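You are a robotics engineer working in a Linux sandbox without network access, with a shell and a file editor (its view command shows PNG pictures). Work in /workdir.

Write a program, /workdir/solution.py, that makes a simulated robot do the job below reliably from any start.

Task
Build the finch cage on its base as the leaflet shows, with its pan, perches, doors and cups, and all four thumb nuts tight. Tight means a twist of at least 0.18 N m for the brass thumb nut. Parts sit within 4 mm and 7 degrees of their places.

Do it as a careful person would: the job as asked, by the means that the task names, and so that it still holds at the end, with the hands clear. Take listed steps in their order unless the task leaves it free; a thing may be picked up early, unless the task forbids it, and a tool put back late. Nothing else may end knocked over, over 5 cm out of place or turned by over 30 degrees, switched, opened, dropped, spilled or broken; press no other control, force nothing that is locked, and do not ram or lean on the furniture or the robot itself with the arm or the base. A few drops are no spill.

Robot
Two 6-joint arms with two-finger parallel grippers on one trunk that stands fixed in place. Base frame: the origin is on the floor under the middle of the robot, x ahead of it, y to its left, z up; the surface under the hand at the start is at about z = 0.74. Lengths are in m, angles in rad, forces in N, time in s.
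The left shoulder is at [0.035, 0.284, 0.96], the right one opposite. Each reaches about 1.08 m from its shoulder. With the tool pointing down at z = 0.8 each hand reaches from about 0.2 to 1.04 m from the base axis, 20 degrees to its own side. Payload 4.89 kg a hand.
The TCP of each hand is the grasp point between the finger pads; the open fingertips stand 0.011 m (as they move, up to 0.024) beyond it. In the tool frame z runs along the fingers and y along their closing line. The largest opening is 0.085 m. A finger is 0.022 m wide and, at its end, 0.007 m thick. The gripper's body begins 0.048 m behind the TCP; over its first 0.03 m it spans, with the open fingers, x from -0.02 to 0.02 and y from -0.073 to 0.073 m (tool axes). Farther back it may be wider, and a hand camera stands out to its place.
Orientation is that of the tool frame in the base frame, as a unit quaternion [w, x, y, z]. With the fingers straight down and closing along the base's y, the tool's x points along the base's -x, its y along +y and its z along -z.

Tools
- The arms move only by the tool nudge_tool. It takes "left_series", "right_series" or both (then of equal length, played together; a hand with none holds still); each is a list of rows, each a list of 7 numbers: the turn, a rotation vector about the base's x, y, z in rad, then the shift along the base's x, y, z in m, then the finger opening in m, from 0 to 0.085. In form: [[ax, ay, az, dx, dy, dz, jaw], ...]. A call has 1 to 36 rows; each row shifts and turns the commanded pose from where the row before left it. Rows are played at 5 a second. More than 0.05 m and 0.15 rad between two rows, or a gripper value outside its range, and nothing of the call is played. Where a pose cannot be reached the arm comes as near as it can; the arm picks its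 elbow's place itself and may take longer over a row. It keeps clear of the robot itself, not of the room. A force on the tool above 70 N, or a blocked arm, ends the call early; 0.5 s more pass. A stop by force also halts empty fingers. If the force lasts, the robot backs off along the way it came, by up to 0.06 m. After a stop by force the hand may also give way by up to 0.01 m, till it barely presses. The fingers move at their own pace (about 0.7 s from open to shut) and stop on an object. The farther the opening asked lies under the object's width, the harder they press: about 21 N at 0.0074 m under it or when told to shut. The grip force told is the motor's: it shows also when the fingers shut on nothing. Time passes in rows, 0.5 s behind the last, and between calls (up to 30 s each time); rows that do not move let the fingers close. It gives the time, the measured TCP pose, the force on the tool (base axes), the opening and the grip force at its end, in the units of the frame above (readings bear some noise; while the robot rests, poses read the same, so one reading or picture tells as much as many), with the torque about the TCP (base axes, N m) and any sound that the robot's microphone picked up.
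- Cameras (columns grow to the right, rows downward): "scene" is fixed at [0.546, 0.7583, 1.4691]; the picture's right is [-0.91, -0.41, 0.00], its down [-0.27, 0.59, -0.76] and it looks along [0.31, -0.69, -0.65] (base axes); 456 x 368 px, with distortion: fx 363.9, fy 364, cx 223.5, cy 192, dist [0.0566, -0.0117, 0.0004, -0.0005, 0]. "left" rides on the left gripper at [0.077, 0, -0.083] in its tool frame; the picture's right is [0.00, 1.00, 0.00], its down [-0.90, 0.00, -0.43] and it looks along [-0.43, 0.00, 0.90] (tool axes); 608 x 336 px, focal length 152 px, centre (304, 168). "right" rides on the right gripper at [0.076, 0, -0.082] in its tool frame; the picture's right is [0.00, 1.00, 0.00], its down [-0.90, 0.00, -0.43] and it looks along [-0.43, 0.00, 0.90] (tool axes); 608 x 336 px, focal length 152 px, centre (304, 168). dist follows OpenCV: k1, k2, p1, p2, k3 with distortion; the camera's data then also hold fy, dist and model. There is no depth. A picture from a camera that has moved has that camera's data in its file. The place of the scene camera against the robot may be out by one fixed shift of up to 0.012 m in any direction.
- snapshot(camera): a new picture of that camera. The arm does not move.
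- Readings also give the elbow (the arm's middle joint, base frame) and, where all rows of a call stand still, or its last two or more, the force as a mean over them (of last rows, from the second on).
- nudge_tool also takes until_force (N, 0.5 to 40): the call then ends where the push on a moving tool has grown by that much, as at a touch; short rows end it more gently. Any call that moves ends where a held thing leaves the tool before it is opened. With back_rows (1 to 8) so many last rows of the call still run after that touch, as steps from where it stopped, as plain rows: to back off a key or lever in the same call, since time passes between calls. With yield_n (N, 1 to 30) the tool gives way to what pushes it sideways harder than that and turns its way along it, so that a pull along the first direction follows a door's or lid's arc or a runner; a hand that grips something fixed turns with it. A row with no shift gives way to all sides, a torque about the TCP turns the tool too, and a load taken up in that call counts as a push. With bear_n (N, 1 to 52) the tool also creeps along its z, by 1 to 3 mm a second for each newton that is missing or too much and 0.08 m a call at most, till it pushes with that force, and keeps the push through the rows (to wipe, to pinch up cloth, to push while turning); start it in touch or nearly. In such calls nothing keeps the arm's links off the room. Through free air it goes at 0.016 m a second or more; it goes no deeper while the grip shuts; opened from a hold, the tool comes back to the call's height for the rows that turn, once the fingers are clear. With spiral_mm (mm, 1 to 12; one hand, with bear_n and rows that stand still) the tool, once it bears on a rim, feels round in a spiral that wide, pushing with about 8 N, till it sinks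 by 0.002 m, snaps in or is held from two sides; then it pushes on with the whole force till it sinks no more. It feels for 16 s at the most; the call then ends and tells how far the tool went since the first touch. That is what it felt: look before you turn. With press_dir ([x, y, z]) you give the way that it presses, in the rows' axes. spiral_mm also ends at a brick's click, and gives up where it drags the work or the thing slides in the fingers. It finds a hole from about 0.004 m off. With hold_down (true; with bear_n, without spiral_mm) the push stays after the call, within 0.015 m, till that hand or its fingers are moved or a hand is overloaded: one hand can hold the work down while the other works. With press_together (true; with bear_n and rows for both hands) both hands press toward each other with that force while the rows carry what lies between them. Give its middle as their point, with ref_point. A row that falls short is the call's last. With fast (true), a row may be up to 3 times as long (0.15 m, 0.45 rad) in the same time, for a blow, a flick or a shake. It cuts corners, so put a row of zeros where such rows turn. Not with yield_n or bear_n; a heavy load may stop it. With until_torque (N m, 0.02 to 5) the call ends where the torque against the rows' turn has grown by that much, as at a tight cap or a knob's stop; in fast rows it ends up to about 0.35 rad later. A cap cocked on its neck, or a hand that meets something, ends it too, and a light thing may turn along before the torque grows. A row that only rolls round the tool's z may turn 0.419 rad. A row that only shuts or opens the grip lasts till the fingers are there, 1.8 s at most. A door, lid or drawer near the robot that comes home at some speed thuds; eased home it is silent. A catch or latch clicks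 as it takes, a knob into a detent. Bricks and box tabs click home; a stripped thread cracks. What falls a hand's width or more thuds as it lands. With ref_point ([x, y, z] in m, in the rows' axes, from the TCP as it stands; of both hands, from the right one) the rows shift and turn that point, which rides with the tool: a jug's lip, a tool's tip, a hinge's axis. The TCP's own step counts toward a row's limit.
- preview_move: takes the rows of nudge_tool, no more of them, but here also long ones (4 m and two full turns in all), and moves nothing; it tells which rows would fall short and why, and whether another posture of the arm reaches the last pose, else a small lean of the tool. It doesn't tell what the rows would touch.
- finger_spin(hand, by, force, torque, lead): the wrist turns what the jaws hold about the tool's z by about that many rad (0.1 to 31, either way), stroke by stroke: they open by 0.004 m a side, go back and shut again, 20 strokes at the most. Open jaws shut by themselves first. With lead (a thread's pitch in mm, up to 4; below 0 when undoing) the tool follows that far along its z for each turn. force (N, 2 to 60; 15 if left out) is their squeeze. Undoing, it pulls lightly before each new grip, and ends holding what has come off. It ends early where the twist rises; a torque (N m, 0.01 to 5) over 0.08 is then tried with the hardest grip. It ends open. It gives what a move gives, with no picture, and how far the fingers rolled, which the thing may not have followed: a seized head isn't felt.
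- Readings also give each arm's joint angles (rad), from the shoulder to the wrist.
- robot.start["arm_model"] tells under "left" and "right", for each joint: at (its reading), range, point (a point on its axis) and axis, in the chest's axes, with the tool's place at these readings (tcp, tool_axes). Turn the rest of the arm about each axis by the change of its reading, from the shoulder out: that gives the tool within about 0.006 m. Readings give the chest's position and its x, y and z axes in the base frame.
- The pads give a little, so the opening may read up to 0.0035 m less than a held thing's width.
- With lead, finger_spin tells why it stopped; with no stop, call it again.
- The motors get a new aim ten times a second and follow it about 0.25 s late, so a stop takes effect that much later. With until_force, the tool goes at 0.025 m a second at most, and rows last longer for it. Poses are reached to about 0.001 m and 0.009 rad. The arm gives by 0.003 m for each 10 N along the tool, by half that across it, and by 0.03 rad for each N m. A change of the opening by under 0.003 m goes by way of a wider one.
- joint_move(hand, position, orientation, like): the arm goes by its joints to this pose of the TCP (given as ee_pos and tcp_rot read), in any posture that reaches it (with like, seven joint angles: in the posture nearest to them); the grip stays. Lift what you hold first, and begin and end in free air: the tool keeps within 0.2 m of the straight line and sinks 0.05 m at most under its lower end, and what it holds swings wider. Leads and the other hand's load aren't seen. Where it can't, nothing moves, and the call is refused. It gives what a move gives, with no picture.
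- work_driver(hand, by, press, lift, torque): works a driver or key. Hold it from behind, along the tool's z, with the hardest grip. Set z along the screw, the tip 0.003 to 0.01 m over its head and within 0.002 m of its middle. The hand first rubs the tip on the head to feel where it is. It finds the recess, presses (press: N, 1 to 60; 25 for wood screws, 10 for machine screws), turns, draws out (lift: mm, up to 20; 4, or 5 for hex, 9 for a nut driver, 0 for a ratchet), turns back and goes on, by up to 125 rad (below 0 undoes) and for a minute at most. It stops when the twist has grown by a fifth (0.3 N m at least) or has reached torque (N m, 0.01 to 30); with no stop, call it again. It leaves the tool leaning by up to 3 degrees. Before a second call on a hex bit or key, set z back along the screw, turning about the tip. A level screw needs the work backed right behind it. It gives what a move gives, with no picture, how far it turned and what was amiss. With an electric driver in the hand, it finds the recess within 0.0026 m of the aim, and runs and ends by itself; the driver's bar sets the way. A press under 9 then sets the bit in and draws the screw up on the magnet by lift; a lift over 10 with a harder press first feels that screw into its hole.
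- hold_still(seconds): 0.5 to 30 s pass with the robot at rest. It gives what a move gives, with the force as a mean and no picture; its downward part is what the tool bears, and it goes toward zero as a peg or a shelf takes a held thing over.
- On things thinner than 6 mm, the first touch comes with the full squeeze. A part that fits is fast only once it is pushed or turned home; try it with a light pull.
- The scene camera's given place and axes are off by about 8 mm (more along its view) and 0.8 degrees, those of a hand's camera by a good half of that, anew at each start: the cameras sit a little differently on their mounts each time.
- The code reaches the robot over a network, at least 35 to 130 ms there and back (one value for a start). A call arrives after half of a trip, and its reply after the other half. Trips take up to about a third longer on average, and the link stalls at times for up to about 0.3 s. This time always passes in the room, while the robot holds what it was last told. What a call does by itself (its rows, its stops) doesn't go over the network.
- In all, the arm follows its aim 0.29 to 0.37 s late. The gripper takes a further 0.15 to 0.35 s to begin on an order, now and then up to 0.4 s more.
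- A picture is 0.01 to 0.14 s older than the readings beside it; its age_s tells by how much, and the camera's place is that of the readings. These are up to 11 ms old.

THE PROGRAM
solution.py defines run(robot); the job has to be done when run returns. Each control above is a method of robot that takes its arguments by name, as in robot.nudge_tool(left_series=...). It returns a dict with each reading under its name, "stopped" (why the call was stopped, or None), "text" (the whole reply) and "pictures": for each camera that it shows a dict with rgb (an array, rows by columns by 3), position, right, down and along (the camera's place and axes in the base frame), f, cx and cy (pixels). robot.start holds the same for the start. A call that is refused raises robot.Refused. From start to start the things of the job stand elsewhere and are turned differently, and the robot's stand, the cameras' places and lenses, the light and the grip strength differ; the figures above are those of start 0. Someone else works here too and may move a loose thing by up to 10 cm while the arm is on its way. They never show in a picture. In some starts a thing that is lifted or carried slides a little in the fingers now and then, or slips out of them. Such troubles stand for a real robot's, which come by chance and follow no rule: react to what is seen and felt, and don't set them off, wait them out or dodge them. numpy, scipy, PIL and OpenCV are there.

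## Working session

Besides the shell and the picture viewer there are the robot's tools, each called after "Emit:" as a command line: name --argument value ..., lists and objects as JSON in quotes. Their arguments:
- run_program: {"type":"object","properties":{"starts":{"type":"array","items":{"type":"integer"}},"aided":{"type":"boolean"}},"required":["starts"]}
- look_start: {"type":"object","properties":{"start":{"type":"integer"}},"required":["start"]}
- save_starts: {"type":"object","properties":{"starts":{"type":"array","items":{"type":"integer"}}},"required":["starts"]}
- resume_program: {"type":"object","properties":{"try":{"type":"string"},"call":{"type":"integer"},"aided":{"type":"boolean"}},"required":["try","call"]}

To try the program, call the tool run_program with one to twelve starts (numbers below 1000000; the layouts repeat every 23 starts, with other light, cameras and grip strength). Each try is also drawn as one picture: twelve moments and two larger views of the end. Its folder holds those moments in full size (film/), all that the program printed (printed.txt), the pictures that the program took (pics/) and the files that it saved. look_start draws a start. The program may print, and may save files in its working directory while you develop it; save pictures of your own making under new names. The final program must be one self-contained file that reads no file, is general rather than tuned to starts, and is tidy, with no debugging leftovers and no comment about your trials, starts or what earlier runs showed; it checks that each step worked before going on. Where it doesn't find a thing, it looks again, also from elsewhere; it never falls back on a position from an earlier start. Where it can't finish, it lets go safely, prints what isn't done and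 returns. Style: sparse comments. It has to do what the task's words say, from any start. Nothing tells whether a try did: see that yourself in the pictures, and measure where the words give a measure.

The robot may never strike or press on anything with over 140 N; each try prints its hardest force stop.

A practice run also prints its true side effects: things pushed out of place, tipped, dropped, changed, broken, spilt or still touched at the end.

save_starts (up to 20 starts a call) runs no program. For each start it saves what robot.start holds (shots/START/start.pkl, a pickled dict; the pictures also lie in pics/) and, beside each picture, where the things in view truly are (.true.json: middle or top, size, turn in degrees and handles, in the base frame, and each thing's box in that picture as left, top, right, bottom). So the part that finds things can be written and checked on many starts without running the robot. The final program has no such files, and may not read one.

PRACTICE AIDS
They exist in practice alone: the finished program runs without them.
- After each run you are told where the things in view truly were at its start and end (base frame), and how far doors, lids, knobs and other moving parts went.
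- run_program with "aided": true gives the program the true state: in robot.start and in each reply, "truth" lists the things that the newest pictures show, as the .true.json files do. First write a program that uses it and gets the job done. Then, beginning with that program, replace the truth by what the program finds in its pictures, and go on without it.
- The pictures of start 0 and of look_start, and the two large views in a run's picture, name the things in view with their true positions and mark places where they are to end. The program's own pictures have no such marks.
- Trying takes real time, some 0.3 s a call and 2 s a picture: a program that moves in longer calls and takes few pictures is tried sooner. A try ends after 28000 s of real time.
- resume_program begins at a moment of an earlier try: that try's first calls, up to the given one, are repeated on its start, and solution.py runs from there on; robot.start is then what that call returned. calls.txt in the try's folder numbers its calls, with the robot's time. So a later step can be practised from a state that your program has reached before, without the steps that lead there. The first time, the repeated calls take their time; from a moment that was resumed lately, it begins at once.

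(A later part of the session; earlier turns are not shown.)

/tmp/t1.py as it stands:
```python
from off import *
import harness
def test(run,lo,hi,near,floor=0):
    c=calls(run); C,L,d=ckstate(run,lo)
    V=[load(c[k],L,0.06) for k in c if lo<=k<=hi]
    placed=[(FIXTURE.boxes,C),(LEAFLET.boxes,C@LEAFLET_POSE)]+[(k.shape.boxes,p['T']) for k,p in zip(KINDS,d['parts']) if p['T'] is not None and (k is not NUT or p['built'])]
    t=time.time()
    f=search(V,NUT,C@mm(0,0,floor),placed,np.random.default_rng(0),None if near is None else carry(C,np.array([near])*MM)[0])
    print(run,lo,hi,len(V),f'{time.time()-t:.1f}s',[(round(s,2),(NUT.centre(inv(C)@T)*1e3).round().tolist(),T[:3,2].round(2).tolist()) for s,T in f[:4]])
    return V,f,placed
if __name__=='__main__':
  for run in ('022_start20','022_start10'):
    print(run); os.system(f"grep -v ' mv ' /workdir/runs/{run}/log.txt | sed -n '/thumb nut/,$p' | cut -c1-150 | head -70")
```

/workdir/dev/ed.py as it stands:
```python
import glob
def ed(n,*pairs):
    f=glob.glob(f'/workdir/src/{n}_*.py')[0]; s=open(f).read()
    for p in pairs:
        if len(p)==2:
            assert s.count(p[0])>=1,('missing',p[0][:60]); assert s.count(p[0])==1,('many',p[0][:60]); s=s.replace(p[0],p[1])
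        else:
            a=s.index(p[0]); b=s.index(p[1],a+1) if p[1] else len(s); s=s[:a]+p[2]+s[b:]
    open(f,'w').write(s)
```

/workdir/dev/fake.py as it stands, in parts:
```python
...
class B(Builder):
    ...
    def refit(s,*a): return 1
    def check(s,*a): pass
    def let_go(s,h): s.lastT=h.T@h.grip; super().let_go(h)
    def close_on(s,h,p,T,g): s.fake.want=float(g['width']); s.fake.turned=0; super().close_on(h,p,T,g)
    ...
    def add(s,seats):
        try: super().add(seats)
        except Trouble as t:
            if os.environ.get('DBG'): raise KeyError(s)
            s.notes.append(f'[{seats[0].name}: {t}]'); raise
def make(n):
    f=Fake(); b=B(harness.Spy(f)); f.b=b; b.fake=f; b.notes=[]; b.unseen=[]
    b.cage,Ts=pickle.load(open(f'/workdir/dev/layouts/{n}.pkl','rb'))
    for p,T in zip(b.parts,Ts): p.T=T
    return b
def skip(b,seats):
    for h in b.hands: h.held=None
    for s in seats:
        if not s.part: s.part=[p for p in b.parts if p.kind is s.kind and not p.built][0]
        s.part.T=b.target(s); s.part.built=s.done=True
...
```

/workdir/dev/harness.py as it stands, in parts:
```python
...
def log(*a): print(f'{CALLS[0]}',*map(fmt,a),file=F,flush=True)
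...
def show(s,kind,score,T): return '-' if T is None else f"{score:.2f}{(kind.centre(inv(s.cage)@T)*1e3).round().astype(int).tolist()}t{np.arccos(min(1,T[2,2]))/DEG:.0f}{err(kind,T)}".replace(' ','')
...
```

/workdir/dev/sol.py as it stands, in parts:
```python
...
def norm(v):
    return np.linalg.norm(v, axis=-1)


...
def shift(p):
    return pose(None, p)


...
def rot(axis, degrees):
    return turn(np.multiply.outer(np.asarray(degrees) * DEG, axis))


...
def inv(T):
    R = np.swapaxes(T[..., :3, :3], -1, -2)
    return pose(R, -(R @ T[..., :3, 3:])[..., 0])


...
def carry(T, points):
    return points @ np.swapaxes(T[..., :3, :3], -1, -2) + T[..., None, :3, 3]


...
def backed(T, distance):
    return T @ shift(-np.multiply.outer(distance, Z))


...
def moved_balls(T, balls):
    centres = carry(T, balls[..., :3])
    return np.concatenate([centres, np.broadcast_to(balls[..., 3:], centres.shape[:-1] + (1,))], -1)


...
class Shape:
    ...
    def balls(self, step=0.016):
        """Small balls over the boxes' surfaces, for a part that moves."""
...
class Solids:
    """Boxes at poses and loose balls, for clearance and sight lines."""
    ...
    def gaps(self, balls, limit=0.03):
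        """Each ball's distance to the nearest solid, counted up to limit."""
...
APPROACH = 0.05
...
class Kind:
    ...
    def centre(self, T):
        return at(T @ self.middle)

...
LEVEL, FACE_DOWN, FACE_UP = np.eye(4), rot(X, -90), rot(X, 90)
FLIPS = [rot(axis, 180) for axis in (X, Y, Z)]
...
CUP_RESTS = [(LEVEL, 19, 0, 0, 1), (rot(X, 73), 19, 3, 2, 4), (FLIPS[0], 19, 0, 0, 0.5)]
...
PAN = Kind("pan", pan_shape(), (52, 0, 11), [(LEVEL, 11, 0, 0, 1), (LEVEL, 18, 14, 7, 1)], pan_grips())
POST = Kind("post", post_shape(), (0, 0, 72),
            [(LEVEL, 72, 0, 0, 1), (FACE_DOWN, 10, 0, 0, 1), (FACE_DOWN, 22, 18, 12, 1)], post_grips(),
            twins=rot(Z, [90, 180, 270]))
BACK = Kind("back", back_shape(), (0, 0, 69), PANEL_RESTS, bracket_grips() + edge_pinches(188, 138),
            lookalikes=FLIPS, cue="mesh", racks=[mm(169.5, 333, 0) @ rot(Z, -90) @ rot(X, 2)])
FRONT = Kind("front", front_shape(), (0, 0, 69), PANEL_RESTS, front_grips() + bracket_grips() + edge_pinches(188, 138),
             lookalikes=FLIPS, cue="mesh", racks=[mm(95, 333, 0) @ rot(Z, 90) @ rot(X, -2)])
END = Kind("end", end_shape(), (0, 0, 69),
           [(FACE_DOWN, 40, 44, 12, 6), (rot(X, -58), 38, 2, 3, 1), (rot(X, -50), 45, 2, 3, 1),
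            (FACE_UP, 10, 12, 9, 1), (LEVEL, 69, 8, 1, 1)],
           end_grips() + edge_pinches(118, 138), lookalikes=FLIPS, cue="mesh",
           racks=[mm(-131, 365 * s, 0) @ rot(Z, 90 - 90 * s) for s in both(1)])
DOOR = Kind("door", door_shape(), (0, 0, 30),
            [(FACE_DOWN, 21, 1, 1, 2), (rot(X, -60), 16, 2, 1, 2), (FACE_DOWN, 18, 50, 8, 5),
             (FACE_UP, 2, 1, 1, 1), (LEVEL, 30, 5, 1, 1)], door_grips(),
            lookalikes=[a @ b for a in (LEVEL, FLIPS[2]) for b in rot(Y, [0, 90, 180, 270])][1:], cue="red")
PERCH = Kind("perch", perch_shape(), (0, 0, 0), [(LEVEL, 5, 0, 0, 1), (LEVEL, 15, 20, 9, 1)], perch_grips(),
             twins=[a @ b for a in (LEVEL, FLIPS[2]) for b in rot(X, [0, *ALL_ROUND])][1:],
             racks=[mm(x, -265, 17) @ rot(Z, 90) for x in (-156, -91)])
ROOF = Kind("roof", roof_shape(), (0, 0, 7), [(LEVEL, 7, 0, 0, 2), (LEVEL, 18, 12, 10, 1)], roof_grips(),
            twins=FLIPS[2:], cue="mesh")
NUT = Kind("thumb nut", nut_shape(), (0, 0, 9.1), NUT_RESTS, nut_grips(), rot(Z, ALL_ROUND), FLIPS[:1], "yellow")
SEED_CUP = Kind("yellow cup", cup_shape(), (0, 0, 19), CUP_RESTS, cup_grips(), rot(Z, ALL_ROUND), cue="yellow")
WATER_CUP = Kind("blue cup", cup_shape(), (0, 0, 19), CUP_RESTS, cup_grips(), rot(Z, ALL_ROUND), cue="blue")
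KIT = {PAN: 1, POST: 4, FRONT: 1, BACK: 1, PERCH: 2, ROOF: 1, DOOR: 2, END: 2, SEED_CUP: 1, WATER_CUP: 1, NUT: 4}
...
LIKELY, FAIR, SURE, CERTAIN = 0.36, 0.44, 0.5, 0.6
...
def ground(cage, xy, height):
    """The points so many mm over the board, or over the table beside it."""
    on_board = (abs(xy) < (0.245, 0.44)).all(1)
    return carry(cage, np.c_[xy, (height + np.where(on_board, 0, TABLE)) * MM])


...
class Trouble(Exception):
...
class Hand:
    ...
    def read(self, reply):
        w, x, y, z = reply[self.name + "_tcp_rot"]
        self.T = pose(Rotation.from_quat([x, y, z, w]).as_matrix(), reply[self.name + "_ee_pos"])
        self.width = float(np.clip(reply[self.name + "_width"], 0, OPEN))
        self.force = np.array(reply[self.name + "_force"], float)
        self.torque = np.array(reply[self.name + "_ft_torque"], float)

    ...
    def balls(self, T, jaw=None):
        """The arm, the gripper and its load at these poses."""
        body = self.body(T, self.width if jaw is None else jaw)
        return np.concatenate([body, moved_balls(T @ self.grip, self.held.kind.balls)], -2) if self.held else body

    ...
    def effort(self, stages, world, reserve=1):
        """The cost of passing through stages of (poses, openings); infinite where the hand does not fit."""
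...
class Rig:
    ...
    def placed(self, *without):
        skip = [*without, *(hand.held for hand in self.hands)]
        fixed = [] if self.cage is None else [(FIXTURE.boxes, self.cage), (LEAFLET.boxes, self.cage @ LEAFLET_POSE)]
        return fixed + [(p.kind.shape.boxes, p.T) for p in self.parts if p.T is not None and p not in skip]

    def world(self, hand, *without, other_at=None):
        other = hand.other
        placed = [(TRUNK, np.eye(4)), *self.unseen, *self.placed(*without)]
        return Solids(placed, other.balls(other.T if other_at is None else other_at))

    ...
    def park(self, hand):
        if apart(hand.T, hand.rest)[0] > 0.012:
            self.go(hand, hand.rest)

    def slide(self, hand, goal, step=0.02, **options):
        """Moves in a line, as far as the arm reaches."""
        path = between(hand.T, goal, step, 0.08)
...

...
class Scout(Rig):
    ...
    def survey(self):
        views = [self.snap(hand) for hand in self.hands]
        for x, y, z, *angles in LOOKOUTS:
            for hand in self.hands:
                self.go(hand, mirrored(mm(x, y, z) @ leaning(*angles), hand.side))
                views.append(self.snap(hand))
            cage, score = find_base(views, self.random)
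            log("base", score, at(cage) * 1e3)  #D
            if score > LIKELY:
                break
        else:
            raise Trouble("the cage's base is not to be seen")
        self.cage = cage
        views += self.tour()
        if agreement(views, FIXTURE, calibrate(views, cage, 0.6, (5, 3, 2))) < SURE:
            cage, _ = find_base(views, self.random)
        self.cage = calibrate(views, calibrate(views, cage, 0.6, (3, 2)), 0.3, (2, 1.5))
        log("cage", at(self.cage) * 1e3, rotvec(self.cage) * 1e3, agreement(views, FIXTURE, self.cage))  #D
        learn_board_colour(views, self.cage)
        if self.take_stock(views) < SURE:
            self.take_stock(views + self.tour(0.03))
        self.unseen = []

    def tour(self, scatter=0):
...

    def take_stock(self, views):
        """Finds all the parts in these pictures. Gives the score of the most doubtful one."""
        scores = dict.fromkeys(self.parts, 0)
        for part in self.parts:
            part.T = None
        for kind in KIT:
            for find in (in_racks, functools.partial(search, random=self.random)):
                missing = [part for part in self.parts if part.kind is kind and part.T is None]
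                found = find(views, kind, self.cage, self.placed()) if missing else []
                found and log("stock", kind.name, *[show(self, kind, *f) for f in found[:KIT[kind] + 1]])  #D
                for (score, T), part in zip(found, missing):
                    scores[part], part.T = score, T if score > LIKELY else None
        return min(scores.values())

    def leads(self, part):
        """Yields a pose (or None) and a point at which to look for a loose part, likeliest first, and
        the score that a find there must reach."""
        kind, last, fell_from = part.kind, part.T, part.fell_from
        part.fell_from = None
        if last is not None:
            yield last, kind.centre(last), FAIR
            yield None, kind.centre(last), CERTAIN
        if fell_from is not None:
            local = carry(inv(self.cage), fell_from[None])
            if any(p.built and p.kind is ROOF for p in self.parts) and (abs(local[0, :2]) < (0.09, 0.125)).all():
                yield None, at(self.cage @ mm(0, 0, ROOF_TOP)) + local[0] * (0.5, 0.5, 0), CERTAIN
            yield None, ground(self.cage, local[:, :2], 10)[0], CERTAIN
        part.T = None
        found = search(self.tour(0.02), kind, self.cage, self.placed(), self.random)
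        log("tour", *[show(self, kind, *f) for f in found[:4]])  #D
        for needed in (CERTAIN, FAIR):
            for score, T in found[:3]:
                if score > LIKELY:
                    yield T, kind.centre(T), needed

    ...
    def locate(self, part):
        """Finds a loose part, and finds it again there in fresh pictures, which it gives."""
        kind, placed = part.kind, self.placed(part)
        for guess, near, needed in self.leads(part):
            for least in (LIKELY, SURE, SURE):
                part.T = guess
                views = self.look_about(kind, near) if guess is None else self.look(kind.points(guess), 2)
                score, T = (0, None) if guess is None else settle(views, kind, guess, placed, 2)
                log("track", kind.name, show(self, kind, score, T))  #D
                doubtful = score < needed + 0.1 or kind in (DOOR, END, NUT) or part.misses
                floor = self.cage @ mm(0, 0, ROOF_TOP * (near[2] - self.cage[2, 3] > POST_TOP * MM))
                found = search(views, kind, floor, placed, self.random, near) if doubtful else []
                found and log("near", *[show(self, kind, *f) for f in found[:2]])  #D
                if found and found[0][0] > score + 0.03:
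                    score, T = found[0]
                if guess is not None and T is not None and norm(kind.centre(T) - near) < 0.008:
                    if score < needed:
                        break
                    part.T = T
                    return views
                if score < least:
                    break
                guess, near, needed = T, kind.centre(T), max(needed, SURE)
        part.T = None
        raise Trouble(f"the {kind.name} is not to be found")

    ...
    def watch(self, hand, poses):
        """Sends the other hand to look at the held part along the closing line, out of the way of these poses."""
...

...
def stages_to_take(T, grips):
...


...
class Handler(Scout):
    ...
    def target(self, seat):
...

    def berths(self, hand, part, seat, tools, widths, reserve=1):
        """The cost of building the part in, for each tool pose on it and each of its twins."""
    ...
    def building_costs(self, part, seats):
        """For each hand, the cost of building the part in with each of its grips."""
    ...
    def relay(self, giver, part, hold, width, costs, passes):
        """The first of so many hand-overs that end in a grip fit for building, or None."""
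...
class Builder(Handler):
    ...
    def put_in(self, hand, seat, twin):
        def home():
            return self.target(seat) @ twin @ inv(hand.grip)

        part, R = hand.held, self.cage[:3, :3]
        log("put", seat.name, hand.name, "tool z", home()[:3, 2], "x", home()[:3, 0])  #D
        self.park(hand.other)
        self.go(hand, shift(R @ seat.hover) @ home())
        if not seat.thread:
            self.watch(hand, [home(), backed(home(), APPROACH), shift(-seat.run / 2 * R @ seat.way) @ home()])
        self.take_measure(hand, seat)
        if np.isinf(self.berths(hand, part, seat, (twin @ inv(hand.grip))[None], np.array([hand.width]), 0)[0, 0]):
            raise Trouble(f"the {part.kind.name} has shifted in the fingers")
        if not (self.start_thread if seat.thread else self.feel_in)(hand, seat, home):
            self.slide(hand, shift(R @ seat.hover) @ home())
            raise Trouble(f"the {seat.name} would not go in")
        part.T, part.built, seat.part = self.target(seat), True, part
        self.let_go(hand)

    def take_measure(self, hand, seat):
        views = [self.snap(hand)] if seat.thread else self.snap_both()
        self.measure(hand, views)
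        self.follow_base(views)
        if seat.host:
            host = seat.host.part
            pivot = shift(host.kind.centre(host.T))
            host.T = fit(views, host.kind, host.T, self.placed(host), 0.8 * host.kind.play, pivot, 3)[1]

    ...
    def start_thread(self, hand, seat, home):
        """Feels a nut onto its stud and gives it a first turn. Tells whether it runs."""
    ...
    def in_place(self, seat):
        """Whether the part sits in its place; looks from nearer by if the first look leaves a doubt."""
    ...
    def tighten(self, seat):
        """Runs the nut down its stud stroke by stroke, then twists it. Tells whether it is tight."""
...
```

```bash
cd /workdir/dev; sed -i '/^if __name__/,$d' /tmp/t1.py; cp /tmp/t1.py t1.py; grep -v ' mv ' ../runs/022_start20/log.txt | sed -n '/== .*thumb nut/,$p' | egrep 'track|near|TROUBLE|tour' | cut -c1-130 | head -50; grep -v ' mv ' ../runs/022_start10/log.txt | sed -n '/== .*thumb nut/,$p' | egrep 'track|near|TROUBLE|tour' | cut -c1-130 | head -20
```

```text
397 track thumb nut 0.74[-38,152,9]t1
429 track thumb nut 0.86[-36,-193,9]t0
461 track thumb nut 0.72[-176,183,9]t0
467 TROUBLE the thumb nut slipped out of the fingers
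473 track thumb nut -
473 near 0.67[-152,150,195]t50 0.46[75,105,186]t33
477 track thumb nut 0.00[-150,151,196]t53
477 near 0.57[-183,255,196]t90 0.47[-179,276,189]t38
481 track thumb nut 0.00[-183,254,197]t87
481 near 0.43[-182,322,192]t66 0.22[-182,176,194]t94
487 track thumb nut -
487 near 0.65[-198,121,13]t93 0.06[6,213,9]t0
491 track thumb nut 0.86[-198,122,14]t89
491 TROUBLE no hand can get at the thumb nut
496 track thumb nut 0.80[-235,-121,9]t0
502 TROUBLE the thumb nut slipped out of the fingers
508 track thumb nut -
508 near 0.48[-165,-129,9]t0 0.02[-85,-235,9]t0
512 track thumb nut 0.58[-165,-130,9]t0
512 near 0.56[-165,-130,9]t0 0.24[-174,-147,11]t88
558 tour 0.60[-204,450,6]t48 0.55[-166,-125,9]t0 0.43[-202,120,9]t0 0.41[-219,440,10]t95
563 track thumb nut 0.41[-203,452,4]t54
563 near 0.77[-161,375,8]t26 0.41[-181,373,14]t83
567 track thumb nut 0.00[-162,375,9]t24
567 near 0.58[-209,454,5]t20 0.57[-216,487,6]t95
571 track thumb nut 0.26[-208,455,5]t13
571 near 0.60[-156,431,13]t96 0.50[-112,455,-3]t13
576 track thumb nut 0.37[-165,-124,9]t0
576 near 0.47[-172,-125,9]t0 0.14[-112,-122,16]t44
581 track thumb nut 0.37[-201,120,9]t0
581 near 0.34[-189,127,9]t25 0.06[-160,156,17]t59
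585 track thumb nut 0.38[-204,452,4]t56
585 near 0.79[-150,391,11]t25
589 track thumb nut 0.00[-149,390,11]t21
589 near 0.57[-184,495,8]t36 0.57[-214,477,5]t97
593 track thumb nut 0.00[-185,494,7]t32
593 near 0.74[-168,450,5]t49 0.45[-173,408,15]t50
598 track thumb nut 0.34[-165,-122,9]t0
598 near 0.79[-165,-129,5]t0 0.09[-114,-120,18]t44
603 TROUBLE the thumb nut slipped out of the fingers
609 track thumb nut -
609 near 0.50[-166,-131,9]t0 0.06[-92,-220,9]t53
613 track thumb nut 0.44[-164,-133,9]t0
613 near 0.75[-166,-131,5]t6
639 TROUBLE the front right thumb nut has come off its stud
643 track thumb nut 0.47[-65,-102,197]t0
643 near 0.76[-66,-101,186]t2 0.57[-118,-6,194]t75
647 track thumb nut 0.68[-67,-101,186]t2
667 TROUBLE the front right thumb nut has come off its stud
671 track thumb nut 0.38[-65,-100,197]t0
476 track thumb nut 0.77[-66,184,9]t0
508 track thumb nut 0.83[3,-346,9]t0E[0,0,-1]
539 track thumb nut 0.56[-252,-116,0]t104E[0,0,-1]
539 TROUBLE no hand can get at the thumb nut
543 track thumb nut 0.57[-241,-175,8]t121
543 TROUBLE no hand can get at the thumb nut
547 track thumb nut 0.63[-252,-116,0]t106E[1,0,0]
547 TROUBLE no hand can get at the thumb nut
551 track thumb nut 0.63[-240,-175,8]t127
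551 TROUBLE no hand can get at the thumb nut
555 track thumb nut 0.60[-252,-116,0]t105E[1,0,-1]
555 TROUBLE no hand can get at the thumb nut
559 track thumb nut 0.66[-240,-175,9]t132
559 TROUBLE no hand can get at the thumb nut
563 track thumb nut 0.55[-251,-116,0]t103E[1,0,-1]
563 TROUBLE no hand can get at the thumb nut
567 track thumb nut 0.66[-240,-175,9]t134
567 TROUBLE no hand can get at the thumb nut
```

```bash
cd /workdir/dev; python3 - <<'E'
from t1 import *
for a in [(482,487,(-190,120,10)),(488,491,(-198,122,14)),(503,508,(-200,-125,10)),(509,512,(-165,-129,5)),(573,576,(-165,-129,5)),(594,598,(-165,-129,5)),(610,613,(-165,-129,5)),(513,558,None),(640,643,(-65,-100,190),182),(644,647,(-65,-100,190),182)]:
    test('022_start20',*a)
for a in [(535,539,(-256,-117,1)),(540,543,(-241,-175,8)),(544,547,(-256,-117,1)),(548,551,(-241,-175,8)),(0,52,None),(0,98,None)]:
    test('022_start10',*a)
E
cat /tmp/stockA.txt
```

```text
022_start20 482 487 3 1.2s [(np.float64(0.57), [-198.0, 121.0, 12.0], [-1.0, -0.04, -0.05]), (np.float64(-0.01), [-144.0, 7.0, 9.0], [-0.09, 0.87, -0.49])]
022_start20 488 491 2 0.8s [(np.float64(0.67), [-199.0, 122.0, 14.0], [-1.0, -0.07, 0.02])]
022_start20 503 508 3 1.2s [(np.float64(0.7), [-165.0, -129.0, 5.0], [0.0, 0.0, -1.0])]
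022_start20 509 512 2 1.0s [(np.float64(0.71), [-165.0, -129.0, 4.0], [-0.02, 0.03, -1.0]), (np.float64(0.25), [-177.0, -146.0, 16.0], [-0.07, 0.37, 0.93])]
022_start20 573 576 2 2.1s [(np.float64(0.74), [-165.0, -129.0, 5.0], [-0.0, 0.0, -1.0]), (np.float64(0.05), [-151.0, -234.0, 6.0], [-0.19, -0.0, 0.98]), (np.float64(0.04), [-97.0, -219.0, 13.0], [-0.15, -0.81, 0.57]), (np.float64(0.04), [-159.0, -217.0, 14.0], [-0.25, -0.71, 0.65])]
022_start20 594 598 2 1.4s [(np.float64(0.72), [-165.0, -129.0, 5.0], [-0.0, 0.01, -1.0]), (np.float64(0.03), [-149.0, -234.0, 8.0], [-0.54, -0.13, 0.83]), (np.float64(0.01), [-97.0, -116.0, 12.0], [0.62, 0.29, 0.73])]
022_start20 610 613 2 0.8s [(np.float64(0.65), [-166.0, -131.0, 5.0], [-0.0, 0.0, -1.0])]
022_start20 513 558 22 7.5s [(np.float64(0.65), [-165.0, -129.0, 5.0], [0.0, -0.0, -1.0]), (np.float64(0.54), [-199.0, 121.0, 13.0], [-1.0, -0.01, 0.02]), (np.float64(0.27), [-226.0, 443.0, 13.0], [-0.33, -0.46, 0.82]), (np.float64(0.06), [-5.0, -282.0, 5.0], [0.43, 0.75, 0.51])]
022_start20 640 643 2 0.9s [(np.float64(0.7), [-66.0, -101.0, 187.0], [-0.04, 0.03, -1.0])]
022_start20 644 647 2 1.7s [(np.float64(0.63), [-67.0, -101.0, 186.0], [-0.04, 0.0, -1.0]), (np.float64(0.09), [29.0, -67.0, 189.0], [0.27, -0.02, 0.96]), (np.float64(0.05), [54.0, 11.0, 191.0], [0.62, -0.01, 0.78]), (np.float64(0.05), [48.0, -22.0, 196.0], [0.61, 0.01, 0.79])]
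022_start10 535 539 3 2.3s [(np.float64(0.77), [-240.0, -175.0, 9.0], [0.0, 0.01, 1.0]), (np.float64(0.71), [-256.0, -115.0, 1.0], [-0.8, 0.08, 0.59]), (np.float64(-0.0), [-91.0, -124.0, 9.0], [0.0, -0.0, 1.0]), (np.float64(-0.02), [-94.0, -108.0, 5.0], [0.39, -0.25, 0.89])]
022_start10 540 543 2 2.1s [(np.float64(0.81), [-240.0, -175.0, 9.0], [0.0, 0.0, 1.0]), (np.float64(0.66), [-255.0, -115.0, 0.0], [-0.85, 0.07, 0.52]), (np.float64(0.33), [-247.0, -131.0, 9.0], [0.0, -0.0, 1.0]), (np.float64(0.31), [-250.0, -196.0, -3.0], [-0.49, -0.4, 0.78])]
022_start10 544 547 2 1.4s [(np.float64(0.8), [-240.0, -174.0, 9.0], [0.0, 0.0, 1.0]), (np.float64(0.73), [-256.0, -115.0, 1.0], [-0.81, 0.07, 0.59])]
022_start10 548 551 2 2.0s [(np.float64(0.78), [-240.0, -175.0, 9.0], [0.0, 0.0, 1.0]), (np.float64(0.69), [-256.0, -115.0, 1.0], [-0.8, 0.07, 0.6]), (np.float64(0.42), [-249.0, -151.0, 5.0], [0.97, -0.0, -0.24])]
022_start10 0 52 26 7.1s [(np.float64(0.82), [-66.0, 184.0, 9.0], [0.0, 0.0, 1.0]), (np.float64(0.79), [-240.0, -175.0, 9.0], [0.0, 0.0, 1.0]), (np.float64(0.76), [4.0, -346.0, 9.0], [-0.0, -0.01, 1.0]), (np.float64(0.64), [-256.0, -117.0, 1.0], [-0.81, 0.05, 0.58])]
022_start10 0 98 48 9.0s [(np.float64(0.8), [-241.0, -174.0, 8.0], [0.01, -0.0, 1.0]), (np.float64(0.8), [-66.0, 184.0, 9.0], [0.0, 0.0, 1.0]), (np.float64(0.77), [3.0, -346.0, 9.0], [0.0, -0.0, 1.0]), (np.float64(0.65), [-256.0, -116.0, -0.0], [-0.82, 0.03, 0.57])]
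007_start1 53s [ 0.71  0.27 -0.77] [ 0.22 -0.26  0.42] ['perch off 4 t0/90']
```

```bash
cd /workdir/runs; for r in 01[6-9]* 02*; do echo $r $(grep -c MOVED $r/log.txt) $(grep -c slipped $r/log.txt) $(grep gripforce $r/log.txt | head -1) $(grep '==' $r/log.txt | tail -1); done 2>/dev/null; grep -h MOVED 022_start{10,20,8,18}/log.txt; awk '$1>=461 && $1<=468 || $1>=496 && $1<=503' 022_start20/log.txt | cut -c1-200
```

```text
016_start0 0 0 1128 == rear left post 1577s cpu58
016_start2 0 0 717 == left end 1151s cpu134
016_start6 0 0 315 == left perch 588s cpu59
016_start8 0 0 414 == left perch 689s cpu55
017_start10 0 0 52 == pan 68s cpu41
017_start11 0 0 52 == pan 67s cpu42
017_start12 0 0 52 == pan 70s cpu42
017_start15 0 0 98 == pan 163s cpu78
018_start12 0 0 523 == rear left thumb nut 1004s cpu101
018_start16 0 0 479 == right door 872s cpu94
018_start19 0 0 439 == left door 773s cpu85
018_start20 0 1 372 == left perch 750s cpu113
019_start12 0 0 488 gripforce 26.10 478 == rear left thumb nut 0s cpu2
020_start12 0 0 488 gripforce 25.40 778 == rear right thumb nut 1477s cpu25
021_start12 0 0 488 gripforce 25.70 631 == blue cup 1258s cpu5
022_start10 2 0 107 gripforce 36.90 563 == front left thumb nut 1158s cpu146 20:45
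022_start18 0 0 62 gripforce 31.70 574 == blue cup 1241s cpu91 20:56
022_start20 0 3 62 gripforce 38.80 695 == front left thumb nut 1439s cpu121 20:58
022_start8 0 0 108 gripforce 32.80 647 == blue cup 1378s cpu144 21:00
317 MOVED in hand [0.2 0.1 5.0] down is [0.4 -0.0 0.9]
354 MOVED in hand [4.4 0.2 5.2] down is [0.2 0.3 1.0]
461 track thumb nut 0.72[-176,183,9]t0
461 pick thumb nut left 1.00 at[3.4 0.0 27.8] z[-0.3 0.0 -1.0] skew0 open40 world z[0.2 0.2 -1.0] x[-0.8 -0.6 -0.3]
462   mv 983s l 9  [-188.5 173.8 76.2] e [0.0 0.0 0.2] 0.14 F [1.1 -0.6 -0.6] w40.1 
463 confirm 0.72 True 0.87[-175,183,9]t0
464   mv 986s l 11 uf4 [-177.4 181.2 27.6] e [0.6 0.0 0.0] 0.21 F [-0.3 -0.3 0.3] w40.1 
465   mv 987s l 1  [-177.4 181.3 27.3] e [0.0 0.1 -0.3] 0.00 F [-0.1 0.3 -0.2] w25.4 
466   mv 989s l 5  [-176.8 181.6 67.2] e [0.6 0.3 -0.1] 0.00 F [-0.2 1.0 0.1] w25.4 
466 put front left thumb nut left tool z [0.3 0.0 -1.0] x [-1.0 -0.0 -0.3]
467   mv 992s l 10  [-69.4 100.2 241.4] e [-1.6 0.2 0.6] 0.16 F [-0.2 0.0 -0.6] w13.2 STOP 10 (left hand): the held thing left the tool; the commanded pose is now the measured  NOTE heard: thud
467 TROUBLE the thumb nut slipped out of the fingers
467 == front left thumb nut 992s cpu84 20:41
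468   mv 994s l 5  [-11.6 42.3 273.8] e [-0.3 0.2 -0.4] 0.28 F [-0.5 0.2 0.5] w60.0 
496 track thumb nut 0.80[-235,-121,9]t0
496 pick thumb nut right 1.00 at[3.4 0.0 27.8] z[-0.3 0.0 -1.0] skew0 open40 world z[0.2 -0.1 -1.0] x[-0.8 0.5 -0.3]
497   mv 1053s r 8  [-248.7 -112.3 76.2] e [0.1 -0.3 0.6] 0.26 F [-0.9 0.2 -0.8] w40.1 
498 confirm 0.80 True 0.80[-235,-121,8]t0
499   mv 1056s r 11 uf4 [-237.0 -119.0 27.2] e [0.8 0.2 -0.1] 0.28 F [-0.3 0.5 0.4] w40.1 
500   mv 1058s r 1  [-237.0 -119.0 27.2] e [0.0 0.0 0.0] 0.00 F [0.4 0.2 -0.7] w26.0 
501   mv 1060s r 5  [-237.5 -119.3 66.7] e [-0.5 -0.3 -0.5] 0.00 F [-0.1 1.1 -0.7] w26.0 
501 put front right thumb nut right tool z [0.2 0.2 -1.0] x [-0.7 -0.7 -0.3]
502   mv 1062s r 14  [-140.9 -100.4 227.7] e [-74.0 1.5 -13.3] 37.02 F [1.0 -0.3 0.5] w13.4 STOP 10 (right hand): the held thing left the tool; the commanded pose is now the measured NOTE heard: thud
502 TROUBLE the thumb nut slipped out of the fingers
502 == front left thumb nut 1062s cpu92 20:43
503   mv 1065s r 7  [-143.5 -37.9 119.2] e [-0.0 -0.5 -1.1] 0.35 F [-0.1 0.0 -0.7] w60.4 
```

```bash
cd /workdir/runs; grep -B8 -A12 slipped 018_start20/log.txt | cut -c1-170; grep -B3 -A6 MOVED 022_start10/log.txt | cut -c1-170; cat /tmp/stockA.txt
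```

```text
336   mv 685s r 17  [-155.2 -254.9 81.6] e [0.1 -0.8 -0.4] 0.55 F [-0.4 -0.3 -0.1] w24.7 
337 confirm 0.71 True 0.69[-155,-266,17]t0E[1,0,-2]
338   mv 688s r 10 uf4 [-154.7 -263.1 32.9] e [0.8 0.3 0.1] 0.32 F [0.1 0.0 0.4] w24.7 
339   mv 689s r 1  [-154.8 -263.2 32.6] e [-0.1 -0.1 -0.3] 0.00 F [0.2 0.5 0.8] w9.5 
340   mv 691s r 5  [-155.4 -263.3 72.7] e [-0.6 -0.1 0.1] 0.00 F [0.7 -0.1 0.4] w9.5 
341 inhand 1 0.66 [3.4 -0.0 8.7 -0.1 14.6 -0.4] SLID 0.77 [3.4 -0.0 8.7 -0.1 14.6 -0.4] [-155,-263,48]t15E[0,2,-11]
341 put left perch right tool z [0.4 0.2 -0.9] x [-0.9 0.1 -0.4]
342   mv 693s r 14  [-77.9 -133.6 256.1] e [-71.3 -172.0 33.4] 49.71 F [0.8 0.1 -0.9] w0.1 STOP stopped in row 8 (right hand): the held thing left the tool; the commanded
342 TROUBLE the perch slipped out of the fingers
342 == left perch 693s cpu96
343   mv 695s r 7  [-55.2 -183.0 72.1] e [-2.2 0.8 0.3] 0.18 F [0.3 -0.3 -0.4] w0.1 
345   mv 700s r 20  [-112.7 -173.2 72.8] e [1.2 -0.3 1.0] 0.35 F [-0.4 -0.1 0.7] w0.1 
347   mv 703s r 12  [-132.6 -146.6 103.4] e [-0.1 -0.6 0.4] 0.48 F [-0.8 -0.6 0.1] w0.1 
348 track perch -
348 near 0.60[-90,-70,5]t1E[14,104,-7] 0.55[-246,-75,5]t1E[-142,99,-7]
349   mv 708s r 12  [-129.3 -127.1 65.4] e [-0.1 0.4 -0.6] 0.47 F [-0.5 0.1 0.0] w0.1 
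351   mv 715s r 27  [-146.2 -64.0 77.3] e [0.8 -0.4 -0.2] 0.38 F [-0.3 1.0 0.5] w0.1 
352 track perch 0.56[-91,-70,5]t0E[13,104,-7]
352 near 0.56[-91,-70,4]t1E[13,104,-8] 0.41[-95,-37,4]t1E[9,137,-8]
352 TROUBLE no hand can get at the perch
352 == left perch 715s cpu100
316   mv 675s r 5  [-170.6 -427.4 105.6] e [-0.3 -0.2 0.2] 0.16 F [0.4 0.3 -0.7] w2.6 
316 put right end right tool z [0.4 0.0 -0.9] x [-0.9 -0.0 -0.4]
317   mv 680s r 26  [-5.6 -100.1 346.2] e [-0.4 -0.1 -0.6] 0.22 F [0.4 0.4 -0.1] w2.6 
317 MOVED in hand [0.2 0.1 5.0] down is [0.4 -0.0 0.9]
318   mv 686s l 22  [-30.8 40.0 396.4] e [1.0 -0.6 2.5] 0.25 F [-0.2 0.3 1.0] w59.5 
320 inhand 2 0.45 [-0.2 0.0 3.8 -0.4 -1.6 0.5] SLID 0.60 [-0.2 0.0 3.8 -0.4 -1.6 0.5] [3,-99,269]t2E[1,0,-1]
320 base 0.71 0.75 [-0.9 0.0 -0.0]
321   mv 689s r 5 uf3 [-6.9 -99.4 324.2] e [-0.5 0.5 -0.1] 0.26 F [-0.2 -0.4 0.1] w2.6 
322   mv 690s r 1  [-5.8 -100.6 324.3] e [0.6 -0.7 -0.0] 0.42 F [0.5 -0.1 0.2] w2.6 
323   mv 691s r 14 uf2.5 [-6.1 -100.1 320.3] e [0.3 -0.2 13.0] 0.37 F [0.4 -0.5 0.4] w2.6 F!
--
353   mv 738s r 5  [-90.7 -267.8 72.2] e [-0.6 -0.7 0.3] 0.00 F [0.3 0.3 -1.3] w9.5 
353 put right perch right tool z [0.2 -0.3 -1.0] x [-1.0 -0.0 -0.2]
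354   mv 742s r 15  [-3.0 -40.1 214.4] e [-0.3 0.3 -0.1] 0.51 F [0.9 0.4 0.1] w9.5 
354 MOVED in hand [4.4 0.2 5.2] down is [0.2 0.3 1.0]
355   mv 745s l 13  [30.8 105.8 271.6] e [-0.5 -2.2 -0.8] 0.36 F [0.6 0.4 -0.1] w59.5 
357 inhand 2 0.50 [5.2 0.1 2.2 0.3 -9.8 -0.1] SLID 0.72 [5.2 0.1 2.2 0.3 -9.8 -0.1] [-4,-45,196]t18E[0,0,0]
357 base 0.67 0.74 [-0.8 -0.5 0.0]
358   mv 748s r 4 uf3 [4.8 -39.6 198.9] e [-0.0 0.3 0.1] 0.35 F [0.4 0.1 -0.2] w9.5 
359   mv 751s r 15 uf2.5 [4.6 -39.5 179.9] e [-0.1 0.4 0.1] 0.34 F [1.3 0.6 0.4] w9.5 
359 probe 0 14.92 [0,-44,162]t15E[0,0,1]
007_start1 53s [ 0.71  0.27 -0.77] [ 0.22 -0.26  0.42] ['perch off 4 t0/90']
007_start3 48s [ 0.11  0.08 -0.93] [ 0.21 -0.28  1.49] []
```

```bash
cd /workdir/dev; python3 - <<'E'
from ed import ed
ed(60,("""        if self.take_stock(views) < SURE:
            self.take_stock(views + self.tour(0.03))
""","""        if doubtful := self.take_stock(views, KIT):
            self.take_stock(views + self.tour(0.03), doubtful)
"""),
("    def take_stock(self, views):","    def leads(",'''    def take_stock(self, views, kinds):
        """Finds the parts of these kinds in the pictures. Gives the kinds that are left in doubt."""
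        scores = {part: 0 for part in self.parts if part.kind in kinds}
        for part in scores:
            part.T = None
        for kind in kinds:
            for find in (in_racks, functools.partial(search, random=self.random)):
                missing = [part for part in scores if part.kind is kind and part.T is None]
                found = find(views, kind, self.cage, self.placed()) if missing else []
                found and log("stock", kind.name, *[show(self, kind, *f) for f in found[:KIT[kind] + 1]])  #D
                for (score, T), part in zip(found, missing):
                    scores[part], part.T = score, T if score > LIKELY else None
        return list(dict.fromkeys(part.kind for part, score in scores.items() if score < SURE))

'''),
("""                if found and found[0][0] > score + 0.03:
                    score, T = found[0]
""","""                stays = score >= needed
                for rival, U in found:
                    if rival > score + (0.15 if stays and norm(kind.centre(U) - near) > 0.025 else 0.03):
                        score, T = rival, U
"""))
ed(80,("""        if not seat.thread:
            self.watch(hand, [home()""","    def take_measure",'''        try:
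            if not seat.thread:
                self.watch(hand, [home(), backed(home(), APPROACH), shift(-seat.run / 2 * R @ seat.way) @ home()])
            self.take_measure(hand, seat)
            if np.isinf(self.berths(hand, part, seat, (twin @ inv(hand.grip))[None], np.array([hand.width]), 0)[0, 0]):
                raise Trouble(f"the {part.kind.name} has shifted in the fingers")
            if not (self.start_thread if seat.thread else self.feel_in)(hand, seat, home):
                self.slide(hand, shift(R @ seat.hover) @ home())
                raise Trouble(f"the {seat.name} would not go in")
        except Trouble:
            if hand.held or seat.thread:  # else it has slipped here, perhaps into its place
                raise
        part.T, part.built, part.fell_from, seat.part = self.target(seat), True, None, part
        self.let_go(hand)

'''))
s=open('fake.py').read()
s=s.replace("    def check(s,*a): pass\n","    def in_place(s,*a): return True\n    def take_measure(s,*a): pass\n    def start_thread(s,h,seat,home): s.slide(h,home()); return True\n    def tighten(s,seat): return True\n")
open('fake.py','w').write(s)
open('fdrop.py','w').write('''# planner test on dropped poses: python3 fdrop.py N kindword..
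from fake import *
FALLS={POST:[rot(X,90)],BACK:[rot(X,-90),rot(X,83.4)],FRONT:[rot(X,-95.6),rot(X,83.4)],PERCH:[LEVEL],NUT:[FLIPS[0],rot(X,90),LEVEL],SEED_CUP:[rot(X,73),FLIPS[0]],WATER_CUP:[rot(X,73),FLIPS[0]],
 ROOF:[LEVEL],DOOR:[FACE_UP,FACE_DOWN,rot(X,-60)],END:[FACE_UP,rot(X,-58),rot(X,-127)],PAN:[LEVEL]}
def case(kind,j,seed):
    r=np.random.default_rng(seed); b=make(int(r.integers(23))); steps=[g for g in b.steps if g[0].kind is kind]; g=steps[r.integers(len(steps))]
    for h in b.steps[:b.steps.index(g)]: skip(b,h)
    if len(g)>1 and r.random()<.5: k=r.integers(2); skip(b,[g[k]]); g=[g[1-k]]
    P=[p for p in b.parts if p.kind is kind and not p.built and p.T is not None]
    if not P: return case(kind,j,seed+1000)
    p=P[r.integers(len(P))]; c=kind.centre(inv(b.cage)@p.T)[:2]; S=Solids(b.placed(p))
    for i in range(3000):
        xy=c*r.uniform(.6,1)+r.normal(0,.04+i*1e-4,2); T=b.cage@shift(np.r_[xy,0])@rot(Z,r.uniform(0,360))@FALLS[kind][j]@inv(kind.middle)
        low=carry(inv(b.cage)@T,kind.balls[:,:3])[:,2].min()-.0015
        T=shift(Z*(ground(np.eye(4),xy[None],0)[0,2]-low))@T
        if kind.rests is CUP_RESTS and j==0: T=shift(Z*(b.cage[2,3]+ground(np.eye(4),xy[None],19)[0,2]-kind.centre(T)[2]))@T
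        if xy[0]>-.26 and xy[1]<.57 and S.gaps(moved_balls(shift(Z*.008*(kind.rests is CUP_RESTS))@T,kind.balls)).min()>-.001: break
    p.T=T; p.fell_from=kind.centre(T)
    for h in b.hands: b.park(h)
    return b,g,p,xy
if __name__=='__main__':
  for kind in FALLS:
    if any(w in kind.name for w in sys.argv[2:]):
        for j in range(len(FALLS[kind])):
            out=[]; t=time.time(); ok=0
            for seed in range(int(sys.argv[1])):
                harness.F=open('/dev/null','w'); b,g,p,xy=case(kind,j,seed)
                for a in range(2):
                    try: p.fell_from=p.fell_from if p.T is None else kind.centre(p.T); b.add(list(g)); ok+=1; break
                    except Trouble as e: why=str(e)
                else: out.append(f'{seed}@{(xy*1e3).round().astype(int).tolist()}:{why[:14]}'.replace(' ',''))
                out.append('h%d'%sum('HO' in n for n in b.notes))
            print(kind.name,j,f'{ok}/{sys.argv[1]} cpu{time.time()-t:.0f}',*out,flush=True)
''')
E
timeout 550 python3 fdrop.py 6 nut post perch cup
```

```text
post 0 6/6 cpu7 h0 h0 h1 h1 h1 h0
perch 0 6/6 cpu10 h0 h0 h0 h0 h0 h0
thumb nut 0 6/6 cpu20 h1 h1 h1 h1 h1 h1
thumb nut 1 5/6 cpu9 h0 h0 2@[-64,259]:nohandcange h0 h0 h0 h0
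thumb nut 2 6/6 cpu8 h0 h0 h0 h0 h0 h0
yellow cup 0 6/6 cpu4 h0 h0 h0 h0 h0 h0
yellow cup 1 1/6 cpu177 0@[27,338]:nohandcange h0 1@[37,396]:nohandcange h0 2@[40,394]:nohandcange h0 h1 4@[45,380]:nohandcange h0 5@[-15,414]:nohandcange h0
blue cup 0 5/6 cpu5 h0 h0 2@[53,-149]:nohandcange h0 h0 h0 h0
blue cup 1 3/6 cpu91 0@[-10,-153]:nohandcange h0 h1 2@[53,-149]:nohandcange h0 h1 h1 5@[-8,-416]:nohandcange h0
```

```bash
cd /workdir/dev; cat /tmp/stockA.txt; (python3 stock.py 016_start{0,2,6,8} 017_start{10,11,12,15} 018_start{16,19,20} > /tmp/stockB.txt 2>&1 &) ; python3 - <<'E'
from fdrop import *
harness.F=open('/dev/null','w')
b,g,p,xy=case(SEED_CUP,1,0)
costs=b.building_costs(p,g); G=p.kind.grips
T = p.T @ p.kind.twins @ G["tool"][:, None]
stages = stages_to_take(T, G[:, None]) + [(shift(0.04 * Z) @ T, G["width"][:, None])]
pick={h:h.effort(stages, b.world(h, p, other_at=h.other.rest), 1).min(1) for h in b.hands}
for k in range(len(G)):
    t=time.time()
    print(k,at(G['held'][k])*1e3,G['held'][k][:3,2],G['held'][k][:3,0],round(G['opening'][k]*1e3),[round(float(c[h][k]),1) for c in (pick,costs) for h in b.hands],[bool(b.relay(h,p,inv(G[k]['held']),G[k]['width'],costs,1)) for h in b.hands if np.isfinite(pick[h][k])],round(time.time()-t,1))
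E
```

```text
007_start1 53s [ 0.71  0.27 -0.77] [ 0.22 -0.26  0.42] ['perch off 4 t0/90']
007_start3 48s [ 0.11  0.08 -0.93] [ 0.21 -0.28  1.49] []
007_start4 45s [ 0.7   0.06 -0.5 ] [ 0.19 -0.32  0.35] []
007_start5 39s [ 0.95 -1.07 -0.61] [ 0.07 -0.37  0.29] []
007_start7 43s [ 0.36  0.31 -0.5 ] [ 0.28 -0.31  0.59] []
007_start9 44s [ 0.15 -0.24 -0.08] [ 0.13 -0.32  0.81] ['door off 4 t62/60']
007_start13 48s [ 0.02 -0.97 -0.04] [ 0.04 -0.27  1.57] ['end off 12 t34/90']
007_start14 42s [ 0.18 -0.57 -0.5 ] [-0.04 -0.17  1.09] ['yellow cup off 4 t0/0']
007_start17 43s [ 0.88 -0.8  -0.14] [-0.02 -0.22  0.77] []
007_start18 45s [-0.55 -0.29 -0.88] [ 0.01 -0.13  2.08] ['end off 411 t61/50']
007_start21 40s [ 0.21 -0.39 -0.28] [ 0.18 -0.17  0.43] []
0 [ 0.    0.   47.18] [ 0.  0. -1.] [-1.  0.  0.] 57 [inf, inf, inf, inf] [] 0.0
1 [ 0.    0.   47.18] [ 0.  0. -1.] [-1.  0.  0.] 50 [inf, inf, inf, inf] [] 0.0
2 [ 0.    0.   47.18] [ 0.  0. -1.] [1. 0. 0.] 57 [inf, inf, inf, inf] [] 0.0
3 [ 0.    0.   47.18] [ 0.  0. -1.] [1. 0. 0.] 50 [inf, inf, inf, inf] [] 0.0
4 [ 2.12  0.   46.9 ] [-0.26  0.   -0.97] [-0.97  0.    0.26] 57 [inf, inf, 1.5, inf] [] 0.0
5 [ 2.12  0.   46.9 ] [-0.26  0.   -0.97] [-0.97  0.    0.26] 50 [inf, inf, 1.5, inf] [] 0.0
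6 [ 2.12  0.   46.9 ] [-0.26  0.   -0.97] [ 0.97  0.   -0.26] 57 [inf, inf, 1.5, inf] [] 0.0
7 [ 2.12  0.   46.9 ] [-0.26  0.   -0.97] [ 0.97  0.   -0.26] 50 [inf, inf, 1.5, inf] [] 0.0
8 [ 4.09  0.   46.08] [-0.5   0.   -0.87] [-0.87  0.    0.5 ] 57 [inf, inf, 0.5, inf] [] 0.0
9 [ 4.09  0.   46.08] [-0.5   0.   -0.87] [-0.87  0.    0.5 ] 50 [inf, inf, 0.5, inf] [] 0.0
10 [ 4.09  0.   46.08] [-0.5   0.   -0.87] [ 0.87  0.   -0.5 ] 57 [inf, inf, 0.5, inf] [] 0.0
11 [ 4.09  0.   46.08] [-0.5   0.   -0.87] [ 0.87  0.   -0.5 ] 50 [inf, inf, 0.5, inf] [] 0.0
12 [ 5.78  0.   44.78] [-0.71  0.   -0.71] [-0.71  0.    0.71] 57 [inf, inf, 0.4, inf] [] 0.0
13 [ 5.78  0.   44.78] [-0.71  0.   -0.71] [-0.71  0.    0.71] 50 [inf, inf, 0.4, inf] [] 0.0
14 [ 5.78  0.   44.78] [-0.71  0.   -0.71] [ 0.71  0.   -0.71] 57 [inf, inf, 0.4, inf] [] 0.0
15 [ 5.78  0.   44.78] [-0.71  0.   -0.71] [ 0.71  0.   -0.71] 50 [inf, inf, 0.4, inf] [] 0.0
16 [ 7.08  0.   43.09] [-0.87  0.   -0.5 ] [-0.5   0.    0.87] 57 [inf, inf, 0.4, inf] [] 0.0
17 [ 7.08  0.   43.09] [-0.87  0.   -0.5 ] [-0.5   0.    0.87] 50 [inf, inf, 0.4, inf] [] 0.0
18 [ 7.08  0.   43.09] [-0.87  0.   -0.5 ] [ 0.5   0.   -0.87] 57 [inf, inf, 0.4, inf] [] 0.0
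19 [ 7.08  0.   43.09] [-0.87  0.   -0.5 ] [ 0.5   0.   -0.87] 50 [inf, inf, 0.4, inf] [] 0.0
20 [ 7.9   0.   41.12] [-0.97  0.   -0.26] [-0.26  0.    0.97] 57 [inf, inf, 0.6, inf] [] 0.0
21 [ 7.9   0.   41.12] [-0.97  0.   -0.26] [-0.26  0.    0.97] 50 [inf, inf, 0.6, inf] [] 0.0
22 [ 7.9   0.   41.12] [-0.97  0.   -0.26] [ 0.26  0.   -0.97] 57 [inf, inf, 0.6, inf] [] 0.0
23 [ 7.9   0.   41.12] [-0.97  0.   -0.26] [ 0.26  0.   -0.97] 50 [inf, inf, 0.6, inf] [] 0.0
24 [ 8.18  0.   39.  ] [-1.  0. -0.] [-0.  0.  1.] 57 [inf, inf, inf, inf] [] 0.0
25 [ 8.18  0.   39.  ] [-1.  0. -0.] [-0.  0.  1.] 50 [inf, inf, inf, inf] [] 0.0
26 [ 8.18  0.   39.  ] [-1.  0. -0.] [ 0.  0. -1.] 57 [inf, inf, inf, inf] [] 0.0
27 [ 8.18  0.   39.  ] [-1.  0. -0.] [ 0.  0. -1.] 50 [inf, inf, inf, inf] [] 0.0
28 [ 7.9   0.   36.88] [-0.97  0.    0.26] [0.26 0.   0.97] 57 [inf, inf, inf, inf] [] 0.0
29 [ 7.9   0.   36.88] [-0.97  0.    0.26] [0.26 0.   0.97] 50 [inf, inf, inf, inf] [] 0.0
30 [ 7.9   0.   36.88] [-0.97  0.    0.26] [-0.26  0.   -0.97] 57 [inf, inf, inf, inf] [] 0.0
31 [ 7.9   0.   36.88] [-0.97  0.    0.26] [-0.26  0.   -0.97] 50 [inf, inf, inf, inf] [] 0.0
32 [9.47 0.   3.46] [-0.97  0.    0.26] [0.26 0.   0.97] 43 [inf, inf, inf, inf] [] 0.0
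33 [9.47 0.   3.46] [-0.97  0.    0.26] [-0.26  0.   -0.97] 43 [0.7, inf, inf, inf] [False] 0.0
34 [8.49 0.   1.1 ] [-0.87  0.    0.5 ] [0.5  0.   0.87] 43 [0.7, inf, inf, inf] [False] 0.0
35 [8.49 0.   1.1 ] [-0.87  0.    0.5 ] [-0.5   0.   -0.87] 43 [0.3, inf, inf, inf] [False] 0.0
36 [ 2.54  0.   -3.47] [-0.26  0.    0.97] [0.97 0.   0.26] 43 [0.2, inf, inf, inf] [False] 0.0
37 [ 2.54  0.   -3.47] [-0.26  0.    0.97] [-0.97  0.   -0.26] 43 [0.2, inf, inf, inf] [False] 0.0
38 [ 0.   0.  -3.8] [-0.  0.  1.] [1. 0. 0.] 43 [0.3, inf, inf, inf] [False] 0.0
39 [ 0.   0.  -3.8] [-0.  0.  1.] [-1.  0. -0.] 43 [0.3, inf, inf, inf] [False] 0.0
```

```bash
cd /workdir/dev; python3 - <<'E'
from ed import ed
ed(70,("""        for passes, count in ((1, 8), (2, 3)):
            for rank, (cost, hand, k, twin) in enumerate(options):
                if np.isfinite(costs[hand][k]) or rank < count and self.relay(
""","""        for passes, count in ((1, 8), (2, 3), (0, 0)):  # last resort: lay it down better
            for rank, (cost, hand, k, twin) in enumerate(options):
                if np.isfinite(costs[hand][k]) or not passes or rank < count and self.relay(
"""),
("cost += 30 * part.kind.centre(tools @ hand.grip)[:, 2] - spots[:, 2, 2]","cost += 30 * part.kind.centre(tools @ hand.grip)[:, 2] - spots[:, 2, 2] + 3 * norm(xy - MEETING_POINTS[0, :2])"))
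E
sed -i 's/for a in range(2):/for a in range(3):/' fdrop.py
timeout 570 python3 fdrop.py 6 door end back front roof pan cup
```

```text
back 0 0/6 cpu5 0@[214,359]:nohandcange h0 1@[223,371]:nohandcange h0 2@[213,320]:nohandcange h0 3@[73,318]:nohandcange h0 4@[215,332]:nohandcange h0 5@[214,330]:nohandcange h0
back 1 1/6 cpu12 0@[214,359]:nohandcange h0 h1 2@[213,320]:nohandcange h0 3@[223,313]:nohandcange h0 4@[215,332]:thelefthand h1 5@[114,314]:nohandcange h0
front 0 6/6 cpu11 h1 h1 h1 h1 h1 h1
front 1 6/6 cpu8 h0 h1 h1 h0 h0 h1
yellow cup 0 6/6 cpu3 h0 h0 h0 h0 h0 h0
yellow cup 1 1/6 cpu55 0@[27,338]:thelefthand h1 1@[37,396]:nohandcange h1 2@[40,394]:nohandcange h1 h1 4@[45,380]:nohandcange h1 5@[-15,414]:thelefthand h1
blue cup 0 5/6 cpu4 h0 h0 2@[53,-149]:nohandcange h0 h0 h0 h0
blue cup 1 3/6 cpu35 0@[-10,-153]:therighthand h1 h1 2@[53,-149]:therighthand h1 h1 h1 5@[-8,-416]:therighthand h1
roof 0 6/6 cpu5 h0 h0 h0 h0 h0 h0Traceback (most recent call last):
  File "/workdir/dev/fdrop.py", line 29, in <module>
    try: p.fell_from=p.fell_from if p.T is None else kind.centre(p.T); b.add(list(g)); ok+=1; break
                                                                       ~~~~~^^^^^^^^^
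  File "/workdir/dev/fake.py", line 55, in add
    try: super().add(seats)
         ~~~~~~~~~~~^^^^^^^
  File "/workdir/dev/sol.py", line 1920, in add
    hand = next((hand for hand in self.hands if hand.held), None) or self.pick_up(seats)
                                                                     ~~~~~~~~~~~~^^^^^^^
  File "/workdir/dev/sol.py", line 1830, in pick_up
    self.go(hand, backed(part.T @ twin @ grip["tool"], APPROACH), grip["opening"])
    ~~~~~~~^^^^^^^^^^^^^^^^^^^^^^^^^^^^^^^^^^^^^^^^^^^^^^^^^^^^^^^^^^^^^^^^^^^^^^^
  File "/workdir/dev/sol.py", line 1473, in go
    if not self.travel(hand, goal, jaw):
           ~~~~~~~~~~~^^^^^^^^^^^^^^^^^
  File "/workdir/dev/sol.py", line 1466, in travel
    stopped = self.play(hand, rows, [min(jaw, hand.jaw)] * (len(rows) - 1) + [jaw])
  File "/workdir/dev/sol.py", line 1444, in play
    reply = self.robot.nudge_tool(**{hand.name + "_series": rows.tolist()}, **options)
  File "/workdir/dev/harness.py", line 64, in call
    CALLS[0]+=1; rep=getattr(s.r,n)(**kw); NOW[0]=rep.get('time_s',NOW[0])
                     ~~~~~~~~~~~~~~^^^^^^
  File "/workdir/dev/fake.py", line 25, in nudge_tool
    s.state[h+'_width']=r[6] if not W else hand.hold['width'] if hand.held else s.want if s.want in W else W[0]
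                                                                                          ^^^^^^
AttributeError: 'Fake' object has no attribute 'want'
```

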